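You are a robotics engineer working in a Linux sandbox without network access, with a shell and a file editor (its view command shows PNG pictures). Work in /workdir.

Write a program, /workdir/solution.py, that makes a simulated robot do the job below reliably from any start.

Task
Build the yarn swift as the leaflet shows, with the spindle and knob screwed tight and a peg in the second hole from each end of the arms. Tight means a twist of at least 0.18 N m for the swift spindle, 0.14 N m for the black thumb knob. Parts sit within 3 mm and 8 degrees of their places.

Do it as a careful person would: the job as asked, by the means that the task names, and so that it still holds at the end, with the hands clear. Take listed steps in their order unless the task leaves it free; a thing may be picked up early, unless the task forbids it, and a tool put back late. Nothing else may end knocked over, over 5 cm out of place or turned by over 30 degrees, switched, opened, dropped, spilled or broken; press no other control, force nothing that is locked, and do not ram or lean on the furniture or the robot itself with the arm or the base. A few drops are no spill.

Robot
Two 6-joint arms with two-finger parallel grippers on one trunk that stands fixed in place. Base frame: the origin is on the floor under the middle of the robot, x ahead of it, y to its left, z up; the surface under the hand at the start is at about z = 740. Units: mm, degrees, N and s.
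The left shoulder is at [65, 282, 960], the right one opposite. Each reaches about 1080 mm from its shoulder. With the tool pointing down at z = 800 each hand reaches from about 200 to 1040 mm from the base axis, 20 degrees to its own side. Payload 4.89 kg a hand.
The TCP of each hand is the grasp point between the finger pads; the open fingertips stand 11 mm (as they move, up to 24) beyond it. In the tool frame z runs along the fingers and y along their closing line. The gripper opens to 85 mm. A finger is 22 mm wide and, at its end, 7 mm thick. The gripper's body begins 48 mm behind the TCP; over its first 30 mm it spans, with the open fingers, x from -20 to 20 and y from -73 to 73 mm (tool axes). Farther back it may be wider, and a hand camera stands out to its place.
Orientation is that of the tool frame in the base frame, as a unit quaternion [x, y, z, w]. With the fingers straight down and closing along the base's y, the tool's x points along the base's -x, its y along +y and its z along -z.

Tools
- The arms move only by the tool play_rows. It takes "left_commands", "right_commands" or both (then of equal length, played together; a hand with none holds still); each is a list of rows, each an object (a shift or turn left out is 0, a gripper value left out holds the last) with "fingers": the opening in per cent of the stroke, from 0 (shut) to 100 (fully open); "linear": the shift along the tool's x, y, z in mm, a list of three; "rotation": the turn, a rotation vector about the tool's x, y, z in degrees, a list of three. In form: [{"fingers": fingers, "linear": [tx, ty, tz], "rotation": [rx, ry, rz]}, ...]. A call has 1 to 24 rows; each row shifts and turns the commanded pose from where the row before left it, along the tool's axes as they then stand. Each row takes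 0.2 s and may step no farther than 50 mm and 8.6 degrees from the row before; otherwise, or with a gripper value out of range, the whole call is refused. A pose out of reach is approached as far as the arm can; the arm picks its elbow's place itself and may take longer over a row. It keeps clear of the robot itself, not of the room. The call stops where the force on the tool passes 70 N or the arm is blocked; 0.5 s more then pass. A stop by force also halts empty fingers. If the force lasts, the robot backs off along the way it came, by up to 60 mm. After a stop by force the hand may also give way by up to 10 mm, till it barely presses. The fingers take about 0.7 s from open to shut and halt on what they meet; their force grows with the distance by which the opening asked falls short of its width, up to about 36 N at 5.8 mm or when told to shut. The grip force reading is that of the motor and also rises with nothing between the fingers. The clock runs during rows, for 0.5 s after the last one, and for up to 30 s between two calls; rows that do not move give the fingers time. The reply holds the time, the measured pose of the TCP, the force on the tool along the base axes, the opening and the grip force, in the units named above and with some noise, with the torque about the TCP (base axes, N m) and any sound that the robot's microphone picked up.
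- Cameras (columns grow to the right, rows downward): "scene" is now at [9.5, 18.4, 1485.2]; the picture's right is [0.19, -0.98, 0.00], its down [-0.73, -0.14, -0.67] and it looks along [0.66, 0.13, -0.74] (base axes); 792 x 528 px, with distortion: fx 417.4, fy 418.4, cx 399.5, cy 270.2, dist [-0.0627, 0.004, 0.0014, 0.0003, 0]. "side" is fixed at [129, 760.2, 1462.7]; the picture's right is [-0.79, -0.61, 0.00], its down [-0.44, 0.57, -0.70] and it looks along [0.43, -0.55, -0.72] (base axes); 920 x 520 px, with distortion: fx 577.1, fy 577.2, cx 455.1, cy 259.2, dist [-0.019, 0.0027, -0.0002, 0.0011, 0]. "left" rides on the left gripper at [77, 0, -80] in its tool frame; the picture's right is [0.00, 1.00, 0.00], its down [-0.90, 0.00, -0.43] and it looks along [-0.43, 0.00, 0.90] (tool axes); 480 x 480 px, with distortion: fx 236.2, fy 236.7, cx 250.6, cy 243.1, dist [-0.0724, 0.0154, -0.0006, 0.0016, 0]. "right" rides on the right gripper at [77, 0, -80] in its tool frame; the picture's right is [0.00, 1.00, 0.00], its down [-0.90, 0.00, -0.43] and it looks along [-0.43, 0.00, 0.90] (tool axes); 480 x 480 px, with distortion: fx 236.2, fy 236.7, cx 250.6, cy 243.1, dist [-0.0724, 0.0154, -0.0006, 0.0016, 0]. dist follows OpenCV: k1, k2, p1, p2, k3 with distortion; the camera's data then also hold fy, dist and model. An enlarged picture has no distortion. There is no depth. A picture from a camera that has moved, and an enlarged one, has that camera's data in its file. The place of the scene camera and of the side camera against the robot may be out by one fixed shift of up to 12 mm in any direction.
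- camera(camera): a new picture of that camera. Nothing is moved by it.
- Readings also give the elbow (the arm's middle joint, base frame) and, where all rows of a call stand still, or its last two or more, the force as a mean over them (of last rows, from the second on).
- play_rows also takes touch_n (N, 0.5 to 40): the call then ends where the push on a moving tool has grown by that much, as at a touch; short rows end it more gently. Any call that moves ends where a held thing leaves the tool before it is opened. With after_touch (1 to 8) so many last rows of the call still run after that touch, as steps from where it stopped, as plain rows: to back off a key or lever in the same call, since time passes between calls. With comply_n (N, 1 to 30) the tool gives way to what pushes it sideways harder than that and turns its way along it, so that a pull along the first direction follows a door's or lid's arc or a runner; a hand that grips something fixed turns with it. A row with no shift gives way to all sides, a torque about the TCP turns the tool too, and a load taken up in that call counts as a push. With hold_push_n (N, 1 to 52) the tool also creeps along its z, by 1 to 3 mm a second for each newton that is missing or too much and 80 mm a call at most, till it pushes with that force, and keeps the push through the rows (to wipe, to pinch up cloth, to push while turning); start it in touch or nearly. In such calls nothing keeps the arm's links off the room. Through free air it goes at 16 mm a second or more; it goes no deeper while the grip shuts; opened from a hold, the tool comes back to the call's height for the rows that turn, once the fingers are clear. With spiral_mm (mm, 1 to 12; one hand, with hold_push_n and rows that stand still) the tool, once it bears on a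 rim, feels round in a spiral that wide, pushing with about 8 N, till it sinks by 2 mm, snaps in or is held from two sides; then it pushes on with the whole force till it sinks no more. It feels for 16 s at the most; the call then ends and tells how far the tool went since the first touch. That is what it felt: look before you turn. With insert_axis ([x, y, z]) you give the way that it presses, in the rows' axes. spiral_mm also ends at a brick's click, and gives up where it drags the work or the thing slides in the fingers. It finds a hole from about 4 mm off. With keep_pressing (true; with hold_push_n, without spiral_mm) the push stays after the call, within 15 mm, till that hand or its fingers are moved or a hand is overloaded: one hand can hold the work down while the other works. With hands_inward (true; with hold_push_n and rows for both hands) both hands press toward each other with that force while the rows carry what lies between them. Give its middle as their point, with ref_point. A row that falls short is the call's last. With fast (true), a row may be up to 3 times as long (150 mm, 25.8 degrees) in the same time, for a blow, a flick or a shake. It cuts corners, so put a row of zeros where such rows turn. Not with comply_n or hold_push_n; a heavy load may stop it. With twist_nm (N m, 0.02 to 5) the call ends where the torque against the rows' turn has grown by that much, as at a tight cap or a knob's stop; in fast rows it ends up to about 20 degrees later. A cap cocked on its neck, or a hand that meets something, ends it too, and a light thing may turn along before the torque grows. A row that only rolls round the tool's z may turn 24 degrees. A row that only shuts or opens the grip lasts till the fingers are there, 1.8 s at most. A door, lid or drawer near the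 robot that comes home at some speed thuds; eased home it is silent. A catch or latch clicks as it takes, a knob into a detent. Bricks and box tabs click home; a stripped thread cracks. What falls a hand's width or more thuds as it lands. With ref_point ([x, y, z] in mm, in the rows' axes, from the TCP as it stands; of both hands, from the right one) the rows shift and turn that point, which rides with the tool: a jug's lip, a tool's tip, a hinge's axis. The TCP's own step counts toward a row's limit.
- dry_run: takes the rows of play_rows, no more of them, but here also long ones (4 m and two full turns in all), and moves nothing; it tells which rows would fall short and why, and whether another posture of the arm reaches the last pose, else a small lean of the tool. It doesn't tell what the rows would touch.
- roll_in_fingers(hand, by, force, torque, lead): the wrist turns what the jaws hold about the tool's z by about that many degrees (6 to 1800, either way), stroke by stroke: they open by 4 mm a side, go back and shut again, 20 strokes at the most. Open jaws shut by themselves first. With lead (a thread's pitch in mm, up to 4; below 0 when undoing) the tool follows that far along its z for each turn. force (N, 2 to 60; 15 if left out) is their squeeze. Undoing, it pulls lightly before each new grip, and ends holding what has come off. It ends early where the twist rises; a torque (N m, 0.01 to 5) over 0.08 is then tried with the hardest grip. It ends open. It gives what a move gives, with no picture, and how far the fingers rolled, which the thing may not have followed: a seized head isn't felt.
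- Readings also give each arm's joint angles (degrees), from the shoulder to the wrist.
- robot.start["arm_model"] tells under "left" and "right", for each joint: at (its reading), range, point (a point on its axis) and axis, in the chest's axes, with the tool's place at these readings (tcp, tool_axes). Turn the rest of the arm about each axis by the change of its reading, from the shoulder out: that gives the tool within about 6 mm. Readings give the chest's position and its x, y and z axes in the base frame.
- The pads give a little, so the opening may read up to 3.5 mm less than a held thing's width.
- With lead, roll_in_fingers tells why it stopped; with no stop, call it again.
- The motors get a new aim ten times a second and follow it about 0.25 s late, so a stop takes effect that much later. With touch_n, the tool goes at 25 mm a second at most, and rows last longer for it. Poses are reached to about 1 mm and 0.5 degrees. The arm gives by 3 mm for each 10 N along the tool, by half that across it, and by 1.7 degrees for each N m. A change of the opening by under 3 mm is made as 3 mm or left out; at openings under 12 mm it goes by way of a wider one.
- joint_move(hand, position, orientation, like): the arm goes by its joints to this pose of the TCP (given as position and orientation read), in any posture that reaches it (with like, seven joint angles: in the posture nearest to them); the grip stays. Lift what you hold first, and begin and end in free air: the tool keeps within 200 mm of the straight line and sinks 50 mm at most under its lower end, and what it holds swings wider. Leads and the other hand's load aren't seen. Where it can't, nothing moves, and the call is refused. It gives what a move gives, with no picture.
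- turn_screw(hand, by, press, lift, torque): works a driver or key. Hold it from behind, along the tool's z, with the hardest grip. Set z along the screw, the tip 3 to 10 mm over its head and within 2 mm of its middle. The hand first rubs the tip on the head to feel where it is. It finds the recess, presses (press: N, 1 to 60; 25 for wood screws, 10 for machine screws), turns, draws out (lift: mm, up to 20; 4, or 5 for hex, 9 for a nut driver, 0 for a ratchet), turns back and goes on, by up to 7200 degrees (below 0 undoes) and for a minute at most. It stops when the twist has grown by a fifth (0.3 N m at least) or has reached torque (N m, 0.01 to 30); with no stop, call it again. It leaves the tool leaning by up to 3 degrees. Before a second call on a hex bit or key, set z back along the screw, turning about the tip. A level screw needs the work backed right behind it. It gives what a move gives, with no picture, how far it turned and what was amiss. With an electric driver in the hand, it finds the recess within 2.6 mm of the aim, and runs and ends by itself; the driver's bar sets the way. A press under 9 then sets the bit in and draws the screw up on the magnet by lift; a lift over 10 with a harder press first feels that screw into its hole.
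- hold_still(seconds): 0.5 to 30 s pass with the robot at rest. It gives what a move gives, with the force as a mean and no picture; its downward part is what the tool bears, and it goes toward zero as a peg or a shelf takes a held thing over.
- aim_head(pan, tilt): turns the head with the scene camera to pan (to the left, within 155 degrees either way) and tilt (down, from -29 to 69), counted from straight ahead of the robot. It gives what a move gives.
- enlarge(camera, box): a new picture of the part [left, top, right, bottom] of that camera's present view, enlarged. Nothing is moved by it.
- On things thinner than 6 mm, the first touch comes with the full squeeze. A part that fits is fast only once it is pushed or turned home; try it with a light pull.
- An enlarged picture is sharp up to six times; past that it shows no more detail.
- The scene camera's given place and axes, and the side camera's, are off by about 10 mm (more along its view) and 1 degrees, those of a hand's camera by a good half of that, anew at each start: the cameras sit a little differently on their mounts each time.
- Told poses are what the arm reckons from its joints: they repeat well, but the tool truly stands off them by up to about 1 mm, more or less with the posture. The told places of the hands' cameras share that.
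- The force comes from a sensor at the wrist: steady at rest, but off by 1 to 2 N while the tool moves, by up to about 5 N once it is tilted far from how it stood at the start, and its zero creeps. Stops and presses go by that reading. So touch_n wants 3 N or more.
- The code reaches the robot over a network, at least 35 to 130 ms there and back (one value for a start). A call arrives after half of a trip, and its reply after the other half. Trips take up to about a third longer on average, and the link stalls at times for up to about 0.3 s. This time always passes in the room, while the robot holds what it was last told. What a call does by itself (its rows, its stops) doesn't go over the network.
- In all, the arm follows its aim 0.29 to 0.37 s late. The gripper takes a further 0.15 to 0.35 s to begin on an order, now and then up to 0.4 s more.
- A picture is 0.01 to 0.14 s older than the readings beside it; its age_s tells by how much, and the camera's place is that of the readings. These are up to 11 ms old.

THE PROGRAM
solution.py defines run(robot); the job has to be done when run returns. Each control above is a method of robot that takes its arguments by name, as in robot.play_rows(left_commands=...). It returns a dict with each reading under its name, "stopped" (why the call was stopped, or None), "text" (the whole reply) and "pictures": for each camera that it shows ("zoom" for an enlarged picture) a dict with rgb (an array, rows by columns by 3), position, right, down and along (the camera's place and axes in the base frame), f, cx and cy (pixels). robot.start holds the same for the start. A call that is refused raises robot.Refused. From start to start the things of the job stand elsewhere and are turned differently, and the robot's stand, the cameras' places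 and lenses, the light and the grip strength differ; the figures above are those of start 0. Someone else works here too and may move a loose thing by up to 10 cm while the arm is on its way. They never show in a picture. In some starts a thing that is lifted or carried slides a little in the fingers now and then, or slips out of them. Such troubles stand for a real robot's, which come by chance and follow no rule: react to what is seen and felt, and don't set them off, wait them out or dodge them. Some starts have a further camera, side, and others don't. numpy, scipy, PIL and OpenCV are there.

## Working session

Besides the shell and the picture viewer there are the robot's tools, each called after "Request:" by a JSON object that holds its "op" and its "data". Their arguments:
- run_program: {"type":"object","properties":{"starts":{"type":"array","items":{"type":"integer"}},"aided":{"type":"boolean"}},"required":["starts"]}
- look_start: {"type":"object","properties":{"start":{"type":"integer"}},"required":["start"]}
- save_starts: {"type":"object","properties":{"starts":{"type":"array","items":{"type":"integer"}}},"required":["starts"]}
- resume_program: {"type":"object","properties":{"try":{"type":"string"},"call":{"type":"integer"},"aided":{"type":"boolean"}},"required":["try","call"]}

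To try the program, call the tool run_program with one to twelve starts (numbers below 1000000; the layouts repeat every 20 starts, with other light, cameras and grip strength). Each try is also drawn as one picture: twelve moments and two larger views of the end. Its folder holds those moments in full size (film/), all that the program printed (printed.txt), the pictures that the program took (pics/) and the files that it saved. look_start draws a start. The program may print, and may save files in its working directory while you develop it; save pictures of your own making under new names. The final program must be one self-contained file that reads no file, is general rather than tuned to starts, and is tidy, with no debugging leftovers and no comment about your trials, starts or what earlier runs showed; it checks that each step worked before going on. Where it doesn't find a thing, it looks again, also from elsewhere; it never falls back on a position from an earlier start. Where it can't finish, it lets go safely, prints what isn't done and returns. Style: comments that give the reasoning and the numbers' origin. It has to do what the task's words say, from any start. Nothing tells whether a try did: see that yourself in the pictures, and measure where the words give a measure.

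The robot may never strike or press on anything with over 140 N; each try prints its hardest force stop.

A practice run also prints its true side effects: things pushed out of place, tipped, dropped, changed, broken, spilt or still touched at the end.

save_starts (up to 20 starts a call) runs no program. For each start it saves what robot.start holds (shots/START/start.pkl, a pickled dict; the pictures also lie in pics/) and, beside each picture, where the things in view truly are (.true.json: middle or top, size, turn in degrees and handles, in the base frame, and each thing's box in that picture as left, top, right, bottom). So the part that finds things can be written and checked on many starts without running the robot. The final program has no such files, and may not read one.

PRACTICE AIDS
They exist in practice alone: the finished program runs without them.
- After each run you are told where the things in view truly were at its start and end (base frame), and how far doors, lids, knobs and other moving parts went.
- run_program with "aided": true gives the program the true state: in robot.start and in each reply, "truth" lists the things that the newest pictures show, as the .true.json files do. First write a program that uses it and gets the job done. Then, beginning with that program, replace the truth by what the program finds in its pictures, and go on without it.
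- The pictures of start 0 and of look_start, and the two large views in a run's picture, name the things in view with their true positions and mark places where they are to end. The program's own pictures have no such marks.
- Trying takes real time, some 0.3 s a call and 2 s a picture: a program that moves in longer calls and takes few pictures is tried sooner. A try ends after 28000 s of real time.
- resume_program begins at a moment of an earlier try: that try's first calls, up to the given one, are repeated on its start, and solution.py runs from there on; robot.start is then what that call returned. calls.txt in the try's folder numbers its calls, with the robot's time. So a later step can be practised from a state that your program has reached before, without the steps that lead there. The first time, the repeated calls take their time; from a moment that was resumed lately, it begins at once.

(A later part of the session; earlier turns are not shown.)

```bash
cd /workdir && sed -n 285,400p src/e_bench.py
```

```text
        empty = []
        for number, (hand, place) in enumerate(self.lookouts(part)):
            fallen = part in self.lost or number >= 2
            view, seen = self.survey(hand, place, SMALL if part.round else BARS)
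            sightings = [(merit, pose) for merit, pose in seen[part] if merit > (POSSIBLE if fallen else LIKELY)]
            if part is PEG:  # those nearest the swift first, while there is room beside it
                sightings = [(merit + (2 + pose.p[1] / 300) * (merit > 0.45), pose) for merit, pose in sightings]
            if fallen:
                sightings += self.spot_fallen(part, view)
            tries = 0
            for _, guess in sorted(sightings, key=lambda pair: -pair[0]):
                centre = middle(part, guess).p
                if tries == 3 or any(np.linalg.norm(centre - p) < 12 for p in empty):
                    continue
                pose = self.inspect(hand, part, guess, fallen)
                if pose:
                    self.note_loose(part, pose)
                    return pose
                empty.append(centre)
                tries += 1
        raise GiveUp(f"the {part.name} is nowhere to be seen")

    def calibrate(self, hand, foot, doubt):
        """Finds the camera's mounting error from six views of the foot's hole.

        Turning the hand separates a shift of the camera from the hole's place;
        pitching it and changing the distance separate a turn from a shift.
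        """
        notch = Z * NOTCHED_FOOT.height / 2
        self.use(hand)
        hand.open()
        self.hover(hand, Pose(foot.points(notch) + [50, 0, 230], downward()))
        foot, quality = fit(NOTCHED_FOOT, [hand.view()], foot, (30, 30, 0, 0, 0, 6), effort=6000)
        if quality < GOOD:
            raise Trouble("the notched foot is not where it was")
        hole, height, views, marks = foot.points(notch), foot.points(notch)[2], [], []
        for yaw, pitch, offset in ((0, 0, (50, 0, 230)), (0, 20, (100, 70, 150)), (0, -20, (-40, -70, 150)),
                                   (-50, 0, (40, 0, 140)), (55, 0, (10, 0, 140)), (110, 0, (60, 0, 140))):
            yaw *= -hand.outward
            self.hover(hand, Pose(hole + turn(Z * yaw) @ offset, downward(yaw, pitch)))
            view = hand.view(hole, 90)
            mark, _ = fit(FOOT_HOLE, [view], upright(hole), (24, 24, 0, 0, 0, 0), effort=5000)
            mark, quality = fit(FOOT_HOLE, [view], mark, (2, 2, 12, 0, 0, 0), Pose(mark.p, view.camera.R), effort=300)
            if quality < 0.55:
                raise Trouble("the foot's hole was not seen")
            views.append(view)
            marks.append(np.array(view.project(mark.p)))
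            hand.mount, hole, misses = solve_mount(views, marks, height, doubt)
        # A foot that lay still leaves 0.1 to 0.6 mm.
        if misses.max() > 1.2:
            hand.mount = np.zeros(6)
            raise Trouble("the foot moved while the camera was calibrated")
        return upright(at_height(hole, height) - notch, foot.yaw)

    # ---- picking

    def standing_grasps(self, part, pose, lean=0.0, stations=(BESIDE_NOTCH,)):
        """Ways to take a bar, or a round part that stands, as (cost, pose of the fingertips, width, margin).

        lean is the least angle by which the fingers are to point away from the
        camera, which adds to the hand's reach; stations are places along a bar.
        """
        width, levels = GRIPS[part]
        if part.round:
            pitches = (-lean, -lean - 10) if part.tall else (0, 10, -10, 20, -20)
            ways = [(abs(pitch + lean) / 6 + abs(aside) / 2, aside, yaw, pitch) for yaw in range(-180, 180, 10)
                    for pitch in pitches for aside in ((0,) if part.tall else (0, 4, -4))]
            margins = (9,) if part.tall else (8, 5)
        else:
            double, frame = part.rolled(pose.roll)
            pose, width, levels = pose @ frame, double.width, np.add(levels, double.height - part.height)
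            ways = [(abs(pitch) / 5 + rank, station, yaw, pitch) for rank, station in enumerate(stations)
                    for yaw in (0, 180) for pitch in (0, -8, -16)]
            margins = (6, 4, 2.5)
        for cost, aside, yaw, pitch in ways:
            for level in levels:
                # Pitched fingers dip one corner, so they are held that much higher.
                place = turn(Z * yaw) @ [aside, 0, level + 11 * np.sin(np.radians(abs(pitch)))]
                tips = pose @ Pose(place, downward(yaw, pitch))
                corners = tips.points([[x, y * (width / 2 + 12), 0] for x in (-11, 11) for y in (-1, 1)])
                if corners[:, 2].min() > TABLE + 0.7:
                    for margin in margins:
                        yield cost + (level - levels[0]) / 3 + (margins[0] - margin) / 3, tips, width, margin

    def fallen_grasps(self, part, pose, slanted):
        """Ways to take a round part however it lies: slanted, or else from above."""
        floor = max(pose.points(part.body())[:, 2].min(), TABLE)
        # Along a spindle or peg, the first stretch leaves its lower end in view.
        stations = (60, 50, 72, 84) + (() if slanted else (97,)) if part.tall else (part.height / 2,)
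        stations += (30,) * (part is PEG and not slanted)
        if abs(pose.tilt - 90) > 75:
            ways = [(0, yaw) for yaw in range(-120, 121, 15)]
        else:  # taken askew, a long part turns into line as the fingers shut
            ways = [(abs(skew) / 8, heading(pose.axis) + skew + back) for back in ((0,) if slanted else (0, 180))
                    for skew in ((0, 20, -20) if part.tall and not slanted else (0,))]
        for rank, station in enumerate(stations):
            for cost, yaw in ways:
                for pitch in (SLANT,) if slanted else (0, 15, -15, 30, -30, 45):
                    tips = backed(Pose(pose.points(Z * station), downward(yaw, pitch)), -1.5 if slanted else -7)
                    tips = tips.shifted(Z * max(floor + 1.2 + 11 * np.sin(np.radians(abs(pitch))) - tips.p[2], 0))
                    for margin in (9,) if cost else (8, 4):
                        yield cost + rank + abs(pitch) / 15 + abs(8 - margin) / 3, tips, GRIPS[part][0], margin

    def board_points(self):
        """Points on the boards; grey patches under 60 mm wide are something else."""
        board = self.relief == BOARD
        core = room_in(board, self.CELL) > 30
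        return self.GROUND[board & (room_in(~core, self.CELL) < 32)] + Z * BOARD

    def plan_grasp(self, hand, part, pose, grasps):
        """The plainest of those grasps that is in reach and leaves room round the hand; else None."""
        def near(points, least, most):
            distance = np.linalg.norm((points - pose.p)[:, :2], axis=1)
            return np.vstack([points[(distance >= least) & (distance < most)], [0, 0, 0]])

        body = pose.points(part.body())
```

```bash
cd /workdir && sed -n 1,330p src/f_job.py
```

```text
# ------------------------------------------------------------------ building

# Heights of the parts' undersides in the finished swift: sums of the parts'
# heights, the half-laps sharing one level.
SEATS = {part: TABLE + height for part, height in (
    (NOTCHED_FOOT, 0), (CROSS_FOOT, 0), (SPINDLE, 2), (SPACER, 40), (RING, 62),
    (PALE_ARM, 71), (DARK_ARM, 71), (WASHER, 89), (KNOB, 99), (PEG, 73))}
FEET_TOP, ARMS_TOP, ROD_TOP = TABLE + 24, TABLE + 89, TABLE + 110

# How each part goes in, in heights of its underside: where it meets the swift,
# where it is safely engaged and would fall home by itself, and how low it is
# carried.  mark is the feature aimed at, and touch the force that ends the way.
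Way = namedtuple("Way", "mouth engaged end mark touch")
WAYS = {part: Way(ROD_TOP, ROD_TOP - 8, SEATS[part], ROD_TIP, 5) for part in (SPACER, RING, PALE_ARM, WASHER)}
WAYS[CROSS_FOOT] = Way(FEET_TOP, FEET_TOP - 15, SEATS[CROSS_FOOT], None, 5)
WAYS[DARK_ARM] = Way(ROD_TOP, ROD_TOP - 17, SEATS[DARK_ARM], ROD_TIP, 5)  # its bore begins 9 up, over its notch
WAYS[SPINDLE] = Way(FEET_TOP, FEET_TOP - 7, SEATS[SPINDLE] + 5, FOOT_HOLE, 4)
WAYS[KNOB] = Way(ROD_TOP, ROD_TOP - 1.5, SEATS[KNOB] + 6.5, ROD_TIP, 4)
WAYS[PEG] = Way(ARMS_TOP, ARMS_TOP - 11, SEATS[PEG] + 1, PEG_HOLE, 4)

# Both threads (M6 and M8) take six turns.  The twist aimed at is over twice the
# task's figure, since a reading may be out by 0.1 N m, and more from a leaning hand.
Thread = namedtuple("Thread", "pitch needed aim")
THREADS = {SPINDLE: Thread(1.0, 0.18, 0.46), KNOB: Thread(1.25, 0.14, 0.32)}
TURNS = 6
STROKE_YAWS = 145.0, -120.0  # keeps the last joint inside its range of 175 either way


class Builder(Bench):
    """Puts the swift together."""

    stuck = None              # the pose of a part that has stopped short on the swift
    side_error = np.zeros(3)  # by how much the waiting left camera is off at the swift

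    # ---- the place to build on

    def sight_foot(self):
        """The notched foot as well as a camera that is not yet calibrated can see it."""
        sightings = []
        for hand, place in self.lookouts(NOTCHED_FOOT):
            sightings += self.survey(hand, place, BARS)[1][NOTCHED_FOOT]
            merit, pose = max(sightings, key=lambda pair: pair[0], default=(0, None))
            if merit > TRUE_BAR:
                break
        if merit < LIKELY:
            raise GiveUp("the notched foot is nowhere to be seen")
        return upright(at_height(pose.p, TABLE + 1), pose.yaw)

    def choose_site(self):
        """The place on the bare table with the most room for the cross of arms."""
        foot = self.find(NOTCHED_FOOT)
        view, _ = self.survey(self.left, (min(foot.p[0], 650) - 20, foot.p[1], TABLE + 400), BARS)
        free = look_up(view.mask("table"), view.project(self.GROUND)) > 0.5
        # The foot's own place counts as free, with the strip that its height hides.
        u, v, _ = np.moveaxis(np.abs(foot.inverse().points(self.GROUND)), 2, 0)
        free |= (u < NOTCHED_FOOT.length / 2 + 18) & (v < NOTCHED_FOOT.width / 2 + 16)
        self.relief[free & (self.relief != BOARD)] = 0
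        # Lying diagonally, the cross needs the least width between the boards.
        span = int(PALE_ARM.length / 2 / np.sqrt(2) / self.CELL)
        cross = np.eye(2 * span + 1, dtype=np.uint8)
        room = cv2.erode(room_in(free, self.CELL), cross | cross[::-1])
        # 25 mm of room is a must and 60 is plenty; in between, room is traded
        # for the right hand's reach, which ends near 880.
        far = np.linalg.norm((self.GROUND - self.right.base)[..., :2], axis=-1)
        merit = (3 * np.minimum(room, 25) + 0.3 * np.minimum(room, 60) + 0.05 * room
                 - 0.5 * np.maximum(far - 800, 0) - 0.06 * np.linalg.norm(self.GROUND - [520, 0, TABLE], axis=-1))
        best = np.unravel_index(merit.argmax(), merit.shape)
        if room[best] < 15:
            raise Trouble("there is no room on the table to build")
        return self.GROUND[best]

    # ---- the swift so far

    def note(self, part, pose):
        """Records a part in the swift; all the others share its axis."""
        self.built[part] = pose
        self.loose = [known for known in self.loose if known.part is not part]
        for other, known in self.built.items():
            self.built[other] = Pose(at_height(pose.p, known.p[2]), known.R)

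    def check(self, hand, part, spread=8.0, spin=8.0):
        """Measures a part of the swift again in its seat; tells whether it is there."""
        known = self.built[part]
        pose, quality = fit(part, [hand.view_of(part, known)], known,
                            (spread, spread, 0, 0, 0, 0 if part.round else spin), effort=int(300 * spread))
        if quality > GOOD:
            self.note(part, pose)
        return quality > GOOD

    def look_over(self, hand, part):
        """Looks at a part of the swift from above, and from farther if it has shifted."""
        for height, spread, spin in ((110, 8, 8), (220, 30, 45)):
            self.hover(hand, Pose(self.built[part].points(Z * part.height) + [45, 0, height], downward()))
            if self.check(hand, part, spread, spin):
                return True
        return False

    def find_swift(self, hand, part):
        """Measures a part of the swift again; if it is not there, the whole may have been moved."""
        if self.look_over(hand, part):
            return
        bar = PALE_ARM if PALE_ARM in self.built else NOTCHED_FOOT
        known = self.built[bar]
        self.hover(hand, Pose(at_height(known.p, TABLE + 420), downward()))
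        for merit, pose in spot(bar, hand.view(), middle(bar, known).p[2], (8, 6, 0, 0, 0, 3)):
            if merit > POSSIBLE and np.linalg.norm(pose.p - known.p) < 160:
                move = upright(pose.p, known.yaw + wrap(pose.yaw - known.yaw, 180)) @ known.inverse()
                self.built = {other: move @ old for other, old in self.built.items()}
                self.pegs = {hole: move @ old for hole, old in self.pegs.items()}
                break
        if not self.look_over(hand, part):
            raise Trouble(f"the {part.name} is no longer in its place")

    def follow_feet(self):
        """Notes how far the feet have turned along with a screw, which is clockwise."""
        foot = self.built[NOTCHED_FOOT]
        self.post()
        pose, quality = fit(NOTCHED_FOOT, [self.left.view(foot.p, 330)], foot @ upright((0, 0, 0), -35),
                            (5, 5, 0, 0, 0, 42), effort=6000)
        if quality > 0.25:
            for part, across in ((NOTCHED_FOOT, 0), (CROSS_FOOT, 90)):
                self.built[part] = upright(foot.p, pose.yaw + across)

    def is_seated(self, part, seat, slack=3.0):
        """Whether two views show a part in its seat; if so, it is recorded there."""
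        hand, lean = self.hand_for(part), 0 if part.round else 6
        self.built[part] = seat
        for _ in range(2):
            known = self.built[part].shifted(Z * 3)
            pose, quality = fit(part, self.stereo(hand, part, known), known,
                                (8, 8, 11, lean, lean, lean), effort=6000)
            if quality > GOOD or not self.look_over(hand, part):
                break
        del self.built[part]
        if quality <= GOOD:
            return False
        askew = not part.round and abs(wrap(pose.yaw - seat.yaw, 180)) > 4.5
        if abs(pose.p[2] - seat.p[2]) > slack or pose.tilt > 5.5 or askew:
            self.stuck = pose
            return False
        self.note(part, upright(at_height(pose.p, seat.p[2]), pose.yaw))
        return True

    # ---- setting parts in

    def watch(self, front, hole, mark):
        """Measures the lower end of a held spindle or peg from two sides; tells whether it could.

        The hand's own picture, `front`, shows how it stands between the pads, where
        a tapered peg has a degree of play, but cannot tell a tilt toward itself from
        a slide.  The left camera can; it is first lined up on the hole, which
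        cancels its errors.
        """
        hand, side = self.right, self.left.view(hole.p + Z * 30, 110)
        seen, quality = fit(mark, [side], hole, (7, 7, 0, 0, 0, 0), Pose(hole.p, side.camera.R), effort=2000)
        if quality > GOOD:
            self.side_error = seen.p - hole.p
        side.camera = side.camera.shifted(-self.side_error)
        pose, play = hand.load, 1.5 if hand.part is PEG else 0
        # The first fit allows for a slide and a pivot on the pads, 55 mm up the part.
        # With its height known, the sharper picture has the last word on its place.
        for view, spread, pivot, effort in ((side, (4, 0, 15, 0, 13, 0), 55, 18000),
                                            (front, (3, 3, 0, play, 0, 0), 20, 3000),
                                            (side, (3.5, 0, 2, 0, 2, 0), 20, 2000),
                                            (front, (1.2, 1, 0, 0, 0, 0), 20, 300)):
            pose, quality = fit(hand.part.lower_end(42), [view], pose, spread,
                                Pose(pose.points(Z * pivot), hand.pose.R), effort)
            if quality < GOOD:
                return False
        hand.held = hand.pose.inverse() @ pose
        return True

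    def aim(self, hand, below, goal):
        """The held part's pose in the mouth, from a last look; None if that shows something amiss."""
        part, way = hand.part, WAYS[hand.part]
        if not part.tall:
            hand.measure_grip()
            if not self.check(hand, below):
                return None
        mouth = Pose(at_height(goal().p, way.mouth), goal().R)
        if not way.mark:
            return mouth
        spread, front = 6 if part.tall else 2.5, hand.view(mouth.p, 60)
        seen, quality = fit(way.mark, [front], mouth, (spread, spread, 0, 0, 0, 0), effort=1200)
        if part.tall:
            return seen if quality > GOOD and self.watch(front, seen, way.mark) else None
        return seen if quality > 0.4 else mouth

    def approach(self, hand, below, goal, yaw, shift, spin=0.0):
        """Brings the held part over its mouth, and returns that; goal() is reckoned from the part `below`."""
        part = hand.part
        # A disc or a bar is first held to one side, where it does not hide its target.
        aside = turn(Z * yaw) @ ([0, 0, 0] if part.tall else [45, 0, 0] if part.round else [0, 55, 0])
        for _ in range(4):
            over = Pose(at_height(goal().p, WAYS[part].mouth + 25) + aside, goal().R)
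            if part.tall and np.linalg.norm(hand.load.p - over.p) > 30:  # it may have slid far on the way
                self.hover(hand, hand.holding_pose(over.shifted(Z * 45), yaw))
                hand.measure_slide()
            self.hover(hand, hand.holding_pose(over, yaw))
            mouth = self.aim(hand, below, goal)
            if mouth:
                mouth = mouth.shifted(shift) @ upright((0, 0, 0), spin)
                hand.go(hand.holding_pose(mouth.shifted(Z * 20), yaw))
                return mouth
            self.find_swift(hand, below)
        raise Trouble(f"the place for the {part.name} cannot be made out")

    def insert(self, part, below, goal, yaw=0.0):
        """Lowers the held part into the swift under a touch guard."""
        hand, way = self.hand_for(part), WAYS[part]
        # Play and chamfers take up 0.5 to 0.7 mm.  Should it meet the rim, it tries round
        # about, first along the tool's x, in which the camera judges the part least well.
        for radius, angle in ([(0, 0), (0.6, 0), (0.6, 180)]
                              + [(r, angle) for r in (1.1, 2.2) for angle in (60, 240, 120, 300, 0, 180)]):
            shift, spin = turn(Z * (yaw + angle)) @ X * radius, 0.7 * radius * np.cos(np.radians(angle))
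            hand.land(self.approach(hand, below, goal, yaw, shift, spin).shifted(Z * 6), (0.25, 0.25))
            # Slowly through the mouth and onto the seat; a disc goes faster in between.
            for z, step in ((way.engaged - 1, 1.2), (way.end + 4, 4.0 if part.round else 1.2), (way.end, 1.0)):
                z = max(z, way.end)
                if hand.load.p[2] > z + 0.8 and hand.lower(z, step, touch_n=way.touch):
                    break
            if hand.load.p[2] < way.engaged:
                return
            print(f"the {part.name} stopped {hand.load.p[2] - way.end:.0f} mm short; trying again")
            hand.lower(way.mouth + 14, 3.0)
        raise Trouble(f"the {part.name} does not go in")

    def insert_peg(self, arm, end, yaw):
        """Eases the held peg into its hole, to 1 mm over its seat.

        The loose arms tip under 0.6 N at the hole, far below any touch guard, and
        if they snap back, or a peg drops in askew, all pegs are shaken out.  So
        the left camera watches the next hole in the arm for any sag.  The peg is
        aimed a little outward: a tipping arm moves its hole that way, and frees itself.
        """
        hand, way = self.right, WAYS[PEG]
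        station = end * (161 if self.built[arm].R[1, 0] * end > 0 else 95)  # the neighbour on the camera's side

        def neighbour(known):
            view = self.left.view(known.p, 110)
            return fit(PEG_HOLE, [view], known, (6, 0, 8, 0, 0, 0), upright(known.p, view.camera.yaw), effort=1500)[0]

        self.post(*self.built[arm].points([[end * SECOND_HOLE, 0, arm.height], [station, 0, arm.height]]))
        radial = self.built[arm].R @ X * end
        for outward in (0.25, 0.25, 0.6, -0.1, 0.25, 1.0, -0.5, 0.25):
            mouth = self.approach(hand, arm, lambda: self.hole(arm, end), yaw, radial * outward)
            level = neighbour(self.built[arm].moved([station, 0, arm.height]).shifted(self.side_error))
            # The tenon has 0.45 mm of room; only across the arm does the hole give way.
            hand.land(upright(mouth.p, heading(radial)), (0.12, 0.3))
            # If at all, it catches where the chamfers end, 2 mm down.
            for z in (way.mouth - 3, way.mouth - 4.5, way.mouth - 7, way.end):
                touched = hand.lower(z, 3.1, touch_n=way.touch)
                # The arms tip over the ring's edge, 20 mm from their middle.
                sag = (level.p - neighbour(level).p)[2] * (SECOND_HOLE - 20) / (abs(station) - 20)
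                if touched or abs(sag) > 0.7:
                    hand.lower(hand.load.p[2] + max(sag, 1.0), 0.7)
                    break
            if hand.load.p[2] < way.engaged:
                return
            print("the peg catches in its hole; trying again")
            hand.lower(way.mouth + 2, 1.0)
            hand.lower(way.mouth + 14, 4.0)
        raise Trouble("the peg does not go in")

    def attempt(self, part, place, is_there, lean=0.0):
        """Fetches a part, places it and looks for it in its place, anew after any trouble."""
        hand, carried = self.hand_for(part), True
        for _ in range(8):
            # A part that has stopped short is taken from there; if that fails, it is looked for afresh.
            stuck, self.stuck, carried = carried and self.stuck, None, False
            try:
                if stuck:
                    unladen, grasps = hand.feel(), self.standing_grasps(part, stuck, lean)
                    self.pick(part, stuck, self.plan_grasp(hand, part, stuck, grasps))
                    if (unladen - hand.feel())[2] > 3:  # no one part weighs over 2 N
                        raise Trouble(f"the swift comes up with the {part.name}")
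                else:
                    self.fetch(part, lean)
                carried = True
                place()
            except Trouble as trouble:
                print(f"{trouble}; starting this step again")
                if isinstance(trouble, Slipped):
                    self.lost[part] = self.working.pose.p
                self.recover(self.working)
                self.use(hand)
            if carried or stuck:
                left_at = hand.pose.p
                if is_there():
                    return
                print(f"the {part.name} is not in its place")
                self.lost.setdefault(part, left_at)
        raise GiveUp(f"the {part.name} could not be fitted")

    def recover(self, hand):
        """Puts back what the hand still holds, and raises the hand."""
        part = hand.part
        try:
            if part:
                hand.go(hand.pose.shifted(Z * 15), 5.0)
                self.set_down(hand, *hand.origin)
                self.note_loose(part, hand.origin[0])
        except Trouble as trouble:
            print(trouble)
        hand.open(hand.width + 14)
        hand.go(Pose(at_height(hand.pose.p, max(hand.pose.p[2], TABLE + 230)), hand.pose.R), 20.0)

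    def retry(self, action):
        for _ in range(4):
            try:
                return action()
            except Trouble as trouble:
                print(f"{trouble}; trying again")
                last = trouble
        raise GiveUp(str(last))

    # ---- screwing

    def run_down(self, part, turns):
        """Spins a screw down in strokes of the wrist until it seats, in about that many turns.

        The twist stop of 0.07 N m lies under the 0.1 at which the thin rod slips
        in the fingers.
        """
        hand, pitch, (width, (level,)) = self.right, THREADS[part].pitch, GRIPS[part]

        def grip(turned):
            z = SEATS[part] + pitch * max(turns - turned, 0) + level + reach(width)
```

```bash
cd /workdir && sed -n 330,640p src/f_job.py; cat src/z_debug.py; cat dev/drop.py
```

```text
            z = SEATS[part] + pitch * max(turns - turned, 0) + level + reach(width)
            return Pose(at_height(self.built[part].p, z), downward(yaw_of(hand.pose)))

        hand.open(width + 20)
        self.travel(hand, Pose(at_height(self.built[part].p, ROD_TOP + 60), downward()))
        if hand.go(grip(0), 4.0, touch_n=6):
            raise Trouble(f"the fingers cannot get round the {part.name}")
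        turned = 0.0
        while turned < turns + 1.5:
            hand.go(grip(turned), 5.0)
            hand.play(hand.roll(STROKE_YAWS[0]) + [{}, {"fingers": 0}])
            if abs(hand.width - width) > 3:
                raise Trouble(f"the {part.name} is not between the fingers")
            # Half a millimetre more than the thread's lead keeps about 2 N on it.
            hand.play([{"linear": [0, 0, 0.75 * pitch + 0.5]}])
            # A stop takes 0.3 s, so the last strokes are slow; one that comes
            # well before the seat can be there is only a jolt.
            last = turned > turns - 1.0
            for _ in range(3):
                stopped = hand.play(hand.roll(STROKE_YAWS[1], 8 if last else 23), twist_nm=0.07 if last else 0.12)
                stroke = (STROKE_YAWS[0] - yaw_of(hand.pose)) / 360
                seated = stopped and turned + stroke > turns - 0.15
                if seated or not stopped:
                    break
            turned += max(stroke, 0.3)
            hand.open(width + 12)
            if seated:
                break
        self.lift_off()

    def lift_off(self):
        """Raises the open right hand over the rod and turns it back."""
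        hand = self.right
        hand.go(Pose(at_height(hand.pose.p, ROD_TOP + 55), hand.pose.R), 20.0)
        hand.go(Pose(hand.pose.p, downward(yaw_of(hand.pose))))
        hand.play(hand.roll(0.0))

    def twist(self, tool, centre, aim, press):
        """Grips at `tool` and turns about `centre` up to the aim, pressing down; returns the twist reached.

        It turns in single steps, since after a twist stop the wrist comes back a little.
        """
        hand, opening = self.right, self.right.width
        hand.settle(tool.shifted(Z * 20))
        if hand.go(tool, 3.0, touch_n=6):
            raise Trouble("the fingers cannot get round the screw")
        force, torque = np.mean([(hand.feel(), hand.torque) for _ in range(2)], axis=0)
        hand.shut()
        twists, best, total = [0.0], 0.0, 0.0
        # It ends at the aim; or if nothing resists; or once the fingers slip round,
        # whereby they creep down and would come to rub on what lies below.
        while best < aim and total < (66 if best > 0.09 else 30) and hand.pose.p[2] > tool.p[2] - 2.8:
            missing = np.clip(press - (hand.force - force)[2], -6, 8) * (press > 0)
            angle = 0 if missing > 4 and len(twists) < 4 else 6
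            # The arm yields 0.3 mm for each newton along the tool.
            hand.play(hand.swing(centre, -angle, -Z * 0.3 * missing))
            lever = np.cross(hand.pose.p - centre, hand.force - force) / 1000
            twists.append(float((hand.torque - torque + lever)[2]))
            best, total = max(best, np.mean(twists[-2:])), total + angle
        hand.open(opening)
        return best

    def tighten_spindle(self):
        """By its knurled collar, while the left hand holds the base by the end of a foot."""
        hand, centre, collar = self.right, self.built[SPINDLE].points(Z * 36), 25.2
        self.follow_feet()
        # The hand leans away from the left one, so that the rod passes the palm.
        # The fingers' lower corners are then 3.5 mm over the feet.
        tool = backed(Pose(centre, downward(78, -25)), reach(collar) - 6.5)
        hand.open(collar + 16)
        self.travel(hand, Pose(at_height(tool.p, ROD_TOP + 45), tool.R))
        if not self.take_hold(self.end_grasp(self.left, NOTCHED_FOOT, 45, 122, -180)):
            raise Trouble("the left hand cannot get round the foot")
        twist, aim = 0.0, THREADS[SPINDLE].aim
        for _ in range(3):  # weak fingers slip round before the aim, but gain a little with each go
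            if twist < aim:
                twist = max(twist, self.twist(tool, centre, aim, 0.0))
        self.recover(self.left)
        self.park(self.left)
        self.lift_off()
        return twist

    def tighten_knob(self):
        """The arms now cover the feet, so a press holds the base: 0.034 N m for each newton, its weight included."""
        hand, centre = self.right, self.built[KNOB].points(Z * 10)
        tool = backed(Pose(centre, downward(90)), reach(KNOB.width) - 6)
        hand.open(KNOB.width + 16)
        self.travel(hand, Pose(at_height(tool.p, ROD_TOP + 45), tool.R))
        twist = self.twist(tool, centre, THREADS[KNOB].aim, 5.0)
        self.lift_off()
        self.follow_feet()
        return twist

    # ---- the leaflet's steps

    def lay_foot(self):
        """The notched foot goes to a clear place, notch up; it also serves to calibrate the cameras."""
        hand = self.left
        self.survey(self.right, (600, -250, TABLE + 440), SMALL)
        # The foot may lie on a board or on the table, so its height is in doubt at first.
        self.retry(lambda: self.calibrate(hand, self.sight_foot(), 3.0))
        site = self.retry(self.choose_site)

        def place():
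            yaw = 45.0 if yaw_of(hand.pose) > 0 else -45.0
            # Across first and round afterward, so that its ends sweep over bare table.
            self.travel(hand, hand.pose.shifted((site - hand.load.p) * [1, 1, 0]))
            hand.measure_grip()
            self.set_down(hand, upright(site, yaw), yaw)

        def is_there():
            seated = self.is_seated(NOTCHED_FOOT, upright(site, 45.0 if hand.origin[1] > 0 else -45.0), slack=7.0)
            if seated and np.linalg.norm(self.built[NOTCHED_FOOT].p - site) > 10:
                del self.built[NOTCHED_FOOT]
            return NOTCHED_FOOT in self.built

        self.attempt(NOTCHED_FOOT, place, is_there)
        for hand in (self.right, self.left):
            self.note(NOTCHED_FOOT, self.retry(lambda: self.calibrate(hand, self.built[NOTCHED_FOOT], 0.5)))

    def stack(self, part, below, along=None, across=0.0):
        """Sets a part onto the swift; a bar lies along or across the bar `along`."""
        def goal():
            return upright(at_height(self.built[below].p, SEATS[part]), self.built[along].yaw + across if along else 0)

        def place():
            self.insert(part, below, goal, 0.0 if part.round else wrap(goal().yaw, 180))
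            self.let_go(self.hand_for(part))

        self.attempt(part, place, lambda: self.is_seated(part, goal()))

    def screw_in(self, part, below, tighten):
        hand, thread = self.right, THREADS[part]

        def home():
            return upright(at_height(self.built[below].p, SEATS[part]))

        def place():
            nonlocal turns
            self.post()
            # The spindle is held square to the left camera; the knob so that a long stroke follows.
            self.insert(part, below, home, 0.0 if part is SPINDLE else 120.0)
            # The thread is started before letting go, by a short stroke if the hand is slanted.
            start = yaw_of(hand.pose)
            angle = -45 if hand.pose.tilt < 155 else STROKE_YAWS[1] - start
            hand.play(hand.swing(hand.load.p, angle, Z * (thread.pitch * angle / 240 - 0.5)), twist_nm=0.3)
            turns = TURNS - (start - yaw_of(hand.pose)) / 360
            self.let_go(hand)
            self.lift_off()

        turns = TURNS
        self.attempt(part, place, lambda: self.is_seated(part, home().shifted(Z * turns * thread.pitch)))
        self.note(part, upright(at_height(self.built[part].p, SEATS[part])))
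        for tries in range(6):
            try:
                if turns:
                    self.run_down(part, turns)
                twist = tighten() if self.look_over(hand, part) else 0.0
                # Weak fingers slip before the aim, but gain a little with each go; so less need be to spare.
                if twist > max(1.7 - 0.3 * tries, 1) * thread.needed and self.is_seated(part, home()):
                    print(f"the {part.name} is tight at {twist:.2f} N m")
                    return
                print(f"the {part.name} is not tight yet")
                turns = 0.0 if 0.12 < twist and not self.stuck else 0.2
            except Trouble as trouble:
                print(f"{trouble}; trying again")
                self.recover(hand)
                turns = min(turns, 2.0)
            self.built.setdefault(part, home())
            self.stuck = None
            self.look_over(hand, part)
        raise GiveUp(f"the {part.name} does not come tight")

    def look_over_arms(self):
        """Measures the cross of arms, which turns freely; only their colours tell the two apart."""
        self.find_swift(self.right, DARK_ARM)
        view, seen = self.right.view(), self.built[DARK_ARM]

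        def likeness(yaw):
            return sum(colour_match(arm, view, seen.p[None], turn(Z * (yaw + across))[None])[0]
                       for arm, across in ((DARK_ARM, 0), (PALE_ARM, 90)))

        yaw = max((seen.yaw, seen.yaw + 90), key=likeness)
        for arm, across in ((DARK_ARM, 0), (PALE_ARM, 90)):
            self.built[arm] = self.built[arm] @ upright((0, 0, 0), wrap(yaw + across - self.built[arm].yaw, 180))
            self.check(self.right, arm, 3, 3)
        self.pegs = {hole: self.hole(*hole) for hole in self.pegs}

    def square_arms(self):
        """Swings the arms back over the feet, as in the leaflet, if they have turned."""
        self.look_over_arms()
        for _ in range(3):
            angle = wrap(self.built[NOTCHED_FOOT].yaw - self.built[PALE_ARM].yaw, 180)
            if abs(angle) < (5 if self.pegs else 3):
                return
            # 55 mm out and with the camera over the knob, the hand clears both knob and pegs.
            self.move_swift(self.end_grasp(self.right, PALE_ARM, -45 - angle / 2, 55), (PALE_ARM, DARK_ARM), angle)
            self.look_over_arms()

    def hole(self, arm, end):
        return upright(at_height(self.built[arm].points(X * end * SECOND_HOLE), SEATS[PEG]))

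    def peg_is_in(self, arm, end):
        """Whether a peg stands down in that hole, and at rest; if so, it is recorded.

        The left camera looks first; where something is in its way, the right one.
        """
        hole = self.pegs[arm, end] = self.hole(arm, end)
        self.post(hole.points(Z * 30))
        tops = []
        for _ in range(8):
            view = self.left.view(hole.points(Z * 65), 150)
            pose, quality = fit(PEG, [view], hole.shifted(self.side_error), (7, 14, 0, 0, 0, 6),
                                Pose(hole.p, view.camera.R), effort=4000)
            tops.append(pose.points(Z * PEG.height))
            if quality < 0.5 or len(tops) > 1 and np.linalg.norm(tops[-1] - tops[-2]) < 0.7:
                break
        else:  # it goes on rocking, and only a new grip will calm it
            self.stuck = self.pegs.pop((arm, end))
            return False
        if quality < 0.5 or abs(pose.p[2] - self.side_error[2] - hole.p[2]) > 2.5 or pose.tilt > 3:
            pose, quality = fit(PEG, self.stereo(self.right, PEG, hole), hole, (10, 10, 16, 14, 14, 0),
                                hole.moved(Z * 16), effort=20000)
            if quality < 0.5 or pose.p[2] - hole.p[2] > 3 or pose.tilt > 5:
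                self.stuck = pose if quality > 0.5 else None
                del self.pegs[arm, end]
        return (arm, end) in self.pegs

    def count_pegs(self):
        """Looks whether the pegs that have been set are still in their holes."""
        self.park(self.right)
        for hole in list(self.pegs):
            if not self.peg_is_in(*hole):
                print("a peg has come out of its hole")
                self.stuck, self.lost[PEG] = None, self.built[KNOB].p

    def set_peg(self, arm, end):
        hand = self.right
        # For a hole beyond the reach of an upright hand the fingers point outward.
        tool = Pose(self.hole(arm, end).p + Z * 125, downward())
        excess = np.linalg.norm(hand.overreach(tool))
        lean = min(np.degrees(excess / 200), 32.0)
        yaw = heading(tool.p - hand.base) if excess else 0.0

        def place():
            self.insert_peg(arm, end, yaw)
            self.let_go(hand)

        def is_there():
            if self.peg_is_in(arm, end):
                return True
            # Whatever upset this peg may have moved the arms and the other pegs.
            self.look_over_arms()
            self.count_pegs()
            return self.peg_is_in(arm, end)

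        if PEG not in self.lost or not self.peg_is_in(arm, end):
            self.attempt(PEG, place, is_there, lean)

    def set_pegs(self):
        """The holes farthest from the pegs' board come first, so that no peg is passed over."""
        holes = [(arm, end) for arm in (PALE_ARM, DARK_ARM) for end in (1, -1)]
        self.square_arms()
        for _ in range(5):
            for hole in sorted(holes, key=lambda hole: -self.hole(*hole).p @ [0.3, 1, 0]):
                if hole not in self.pegs:
                    self.set_peg(*hole)
            self.square_arms()
            self.count_pegs()
            if len(self.pegs) == len(holes):
                return
        raise GiveUp("not all pegs stay in their holes")

    def steps(self):
        return [("lay the notched foot", self.lay_foot),
                ("fit the cross foot", lambda: self.stack(CROSS_FOOT, NOTCHED_FOOT, NOTCHED_FOOT, 90)),
                ("screw in the spindle", lambda: self.screw_in(SPINDLE, CROSS_FOOT, self.tighten_spindle)),
                ("slide on the spacer", lambda: self.stack(SPACER, SPINDLE)),
                ("slide on the nylon ring", lambda: self.stack(RING, SPACER)),
                ("slide on the pale arm", lambda: self.stack(PALE_ARM, RING, NOTCHED_FOOT)),
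                ("fit the dark arm", lambda: self.stack(DARK_ARM, PALE_ARM, PALE_ARM, 90)),
                ("slide on the washer", lambda: self.stack(WASHER, DARK_ARM)),
                ("screw on the knob", lambda: self.screw_in(KNOB, WASHER, self.tighten_knob)),
                ("set the four pegs", self.set_pegs)]


def run(robot):
    builder = Builder(robot)
    steps = builder.steps()
    for number, (name, step) in enumerate(steps):
        try:
            step()
            print(f"done: {name}")
        except (GiveUp, Trouble, robot.Refused) as reason:
            print(f"stopped, because {reason}")
            print("not done: " + "; ".join(later[0] for later in steps[number:]))
            break
    for hand in (builder.right, builder.left):
        try:
            builder.recover(hand)
            builder.park(hand)
        except (Trouble, robot.Refused) as reason:
            print(f"the {hand.side} hand stays where it is, because {reason}")


# ---- practice-only instrumentation
import pickle, time, traceback, sys, os
np.set_printoptions(precision=1,suppress=True,linewidth=200)
LOG=open('log.txt','w'); NOW={'t':0,'calls':0,'n':0,'k':0}; FITS=open('fits00.pkl','wb')
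def log(*a): 
    _print('%6.1f c%d'%(NOW['t'],NOW['calls']),*a,file=LOG,flush=True)
_print=print
def print(*a):
    log('>>>',*a)
    if not str(a[0]).startswith('done') or 'pegs' in a[0]: _print('%.0f'%NOW['t'],*a)
def pp(p): return '%s tilt %.1f yaw %.1f'%(p.p,p.tilt,p.yaw if p.tilt<45 else heading(p.axis))
_View=View.__init__
def _v(self,picture,mount):
    _View(self,picture,mount); self.raw={k:v for k,v in picture.items() if k!='rgb'}; self.call=NOW['calls']; self.truth=NOW.get('truth',[])
View.__init__=_v
_correct=View.correct
def _c(self,mount): _correct(self,mount); self.mount=np.array(mount)
View.correct=_c
TRUE={'notched foot':'notched','cross foot':'cross','pale arm':'pale','dark arm':'dark','spacer':'spacer','nylon ring':'ring','brass washer':'washer','thumb knob':'knob','spindle':'spindle','peg':'peg'}
def err(part,pose):
    A=NOW.get('truth',[]); get=lambda k:[t for t in A if k in t['name'].split()]
    if part in (ROD_TIP,FOOT_HOLE,PEG_HOLE):
        P=[np.array(t['centre']) for t in get('spindle' if part is ROD_TIP else 'notched')] if part is not PEG_HOLE else [t['centre']+turn(Z*t['yaw'])@X*s*128 for t in get('pale')+get('dark') for s in (1,-1)]
        return '| ERR %s'%min(((pose.p-p)[:2] for p in P),key=np.linalg.norm) if P else ''
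    h={'peg':106,'spindle':108}.get(part.name,part.height)
    c=pose.points(Z*h/2); T=get(TRUE.get(part.name,'#'))
    if not T: return ''
    t=min(T,key=lambda t:np.linalg.norm(c-t['centre']))
    return '| ERR %s tilt %s'%(c-t['centre'],t['tilt'])+('' if part.round else ' dyaw %.1f'%wrap(pose.yaw-t['yaw'],180))
def dump(**d):
    global FITS
    if FITS.tell()>25e6: NOW['k']+=1; FITS=open('fits%02d.pkl'%NOW['k'],'wb')
    pickle.dump(d,FITS); FITS.flush()
def pack(v): return (v.raw,v.mount,v.call,cv2.imencode('.jpg',v.rgb.astype(np.uint8),[1,97,cv2.IMWRITE_JPEG_SAMPLING_FACTOR,cv2.IMWRITE_JPEG_SAMPLING_FACTOR_444])[1])
_fit=fit
def fit(part,views,guess,spread,frame=None,effort=2500):
    pose,q=_fit(part,views,guess,spread,frame,effort); who=sys._getframe(1).f_code.co_name
    if who not in('spot','calibrate'):
        NOW['n']+=1
        log('  fit#%d'%NOW['n'],who,part.name,'q %.2f'%q,pp(pose),'d',pose.p-guess.p,err(part,pose))
        name=[k+e for k,v in list(globals().items()) if isinstance(v,(Bar,Round)) for e,m in (('',v),('.bare',v.bare)) if m is part] or [part.name.upper()+'.lower_end(42)']
        dump(n=NOW['n'],who=who,part=name[0],views=[pack(v) for v in views],cams=[tuple(v.camera) for v in views],guess=tuple(guess),spread=spread,frame=frame and tuple(frame),pose=tuple(pose),q=q,effort=effort,truth=views[-1].truth)
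    return pose,q
_spot=spot
def spot(part,view,level,spread,lying=False,count=4):
    r=_spot(part,view,level,spread,lying,count); log('    spot',part.name,'lying' if lying else '%.0f'%level,['%.2f@%.0f,%.0f'%(m,*middle(part,p).p[:2]) for m,p in r[:5] if m>0.15]); return r
def wrap_method(cls,name,after):
    f=getattr(cls,name)
    def g(self,*a,**k):
        r=f(self,*a,**k); after(self,r,*a,**k); return r
    setattr(cls,name,g)
def _play(h,r,rows,**o):
    if 'twist_nm' in o or r: log('      ',h.side[0],o,'STOP' if r else '','p',h.pose.p,'yaw %.1f'%yaw_of(h.pose),'F',h.force,'Tz %.2f w %.1f'%(h.torque[2],h.width))
wrap_method(Hand,'play',_play)
def _survey(b,r,h,p,parts): NOW['n']+=1; log('  survey#%d'%NOW['n'],h.side,h.pose.p); dump(n=NOW['n'],who='survey',views=[pack(r[0])],truth=r[0].truth)
wrap_method(Bench,'survey',_survey)
_land=Hand.land
def _l(h,g,s):
    NOW['aim']=g.p; c=NOW['calls']; NOW['mute']=1; _land(h,g,s); NOW['mute']=0; log('       land off',np.array2string(h.load.p-g.p,precision=2),'calls',NOW['calls']-c)
Hand.land=_l
wrap_method(Builder,'twist',lambda b,r,*a:log('  twist %.2f'%r))
wrap_method(Hand,'lower',lambda h,r,z,step,**o:NOW.get('mute') or log('       lower %.1f off'%z,h.load.p-at_height(NOW['aim'],z),'STOP' if r else '',h.force))
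wrap_method(Hand,'feel',lambda h,r:log('       feel',r))
wrap_method(Hand,'shut',lambda h,r:log('  shut w',h.width,h.pose.p))
wrap_method(Builder,'follow_feet',lambda b,r:log('  yaws',[(k,t['yaw']) for k in ('notched','pale','spindle','knob') for t in NOW.get('truth',[]) if k in t['name'].split()]))
wrap_method(Bench,'calibrate',lambda b,r,h,f,d:log('  mount',h.side,np.round(h.mount,2).tolist(),pp(r)))
wrap_method(Bench,'plan_grasp',lambda b,r,h,part,pose,g:log('  no grasp',h.side,part.name,pp(pose)) if r is None else log('  grasp',h.side,part.name,pp(pose),'tool yaw %.0f pitch %.0f'%(yaw_of(r.tool),np.degrees(np.arcsin(r.tool.R[2,0]))),'open',r.opening,'room %.1f'%r.room))
wrap_method(Bench,'move_swift',lambda b,r,g,parts,angle=0,shift=0:log('  MOVED',angle,shift))
wrap_method(Hand,'measure_grip',lambda h,r:log('  held',h.held.p,'axis',h.held.R[:2,2]*57.3))
wrap_method(Builder,'watch',lambda b,r,*a:log('  held',b.right.held.p,'axis',b.right.held.R[:2,2]*57.3))
wrap_method(Builder,'choose_site',lambda b,r:log('  site',r))
wrap_method(Bench,'clear_place',lambda b,r,h:log('  clear place',r))
class Counted:
    def __init__(s,r): s.r=r; s.start=r.start; s.Refused=r.Refused
    def __getattr__(s,n):
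        def f(**k):
            try: r=getattr(s.r,n)(**k)
            except s.Refused as e: log('  REFUSED',n,e); raise
            NOW['calls']+=1; NOW['t']=r.get('t',NOW['t'])
            if r.get('truth'): NOW['truth']=r['truth']
            if r.get('stopped') and 'as was asked' not in r['stopped'] and 'torque grew' not in r['stopped']: log('  STOPPED',r['stopped'][:200])
            extra=[l for l in r['text'].split('\n') if n=='play_rows' and not l.startswith(('left','right','t:','chest','head','stopped'))]
            if extra: log('  TEXT',[e[:200] for e in extra])
            return r
        return f
START=int(os.getcwd().split('start')[-1]) if 'start' in os.getcwd() else -1
_run=run
def run(robot):
    t0=time.time(); c0=time.process_time()
    try: _run(Counted(robot))
    except Exception: log(traceback.format_exc()); raise
    finally: log('real',time.time()-t0,'cpu',time.process_time()-c0)

# ---- practice-only: lets parts fall on the way, to exercise the recovery
def print(*a): log('>>>',*a); str(a[0]).startswith(('stopped','done: set')) and _print('%.0f'%NOW['t'],*a)
G=np.random.default_rng(START+int(time.time())); DROP={'left':None}
CHANCE={NOTCHED_FOOT:.35,CROSS_FOOT:.5,PALE_ARM:.5,DARK_ARM:.5,SPINDLE:.6,SPACER:.6,RING:.6,WASHER:.7,KNOB:.7,PEG:.4}
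_attempt=Builder.attempt
def attempt(b,part,place,is_there,lean=0.0):
    DROP['armed']=G.uniform()<CHANCE[part]; DROP['b']=b; DROP['left']=None; _attempt(b,part,place,is_there,lean); DROP['left']=None
Builder.attempt=attempt
def _take(h,r,part,pose):
    if DROP.get('armed'):
        b=DROP['b']; DROP['armed']=False
        far=np.linalg.norm(b.built[NOTCHED_FOOT].p-pose.p) if b.built else 60
        DROP['left']=G.uniform(35 if part.tall else 20,far+40)
wrap_method(Hand,'take',_take)
_Play=Hand.play
def play(h,rows,**o):
    if h.part and DROP['left'] is not None and not o:
        for k,row in enumerate(rows):
            DROP['left']-=np.linalg.norm(row.get('linear',[0]))
            if DROP['left']<0:
                DROP['left']=None; part=h.part; _Play(h,rows[:k+1]); back=h.pose
                if part.round: twist=[0,G.uniform(-30,50) if not part.tall else G.uniform(-12,12),0]; up=15
                elif G.uniform()<.6: twist=[G.choice([-1,1])*G.uniform(45,70),0,0]; up=90
                else: twist=[0,0,0]; up=0
                top=Pose(h.pose.p+Z*up,turn(Z*G.uniform(-1,1)*(50 if part.round else 0))@h.pose.R@turn(twist))
                while clearance(top,h.boxes(),DROP['b'].obstacles())<15: top=top.shifted(Z*10)
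                high=Pose(top.p,back.R); h.go(high); h.go(top)
                h.part=None; _Play(h,[{'fingers':100}]+[{}]*3); h.go(high); log('DROPPED',part.name,h.pose.p,twist)
                raise Slipped(f"the {part.name} was dropped")
    return _Play(h,rows,**o)
Hand.play=play
```

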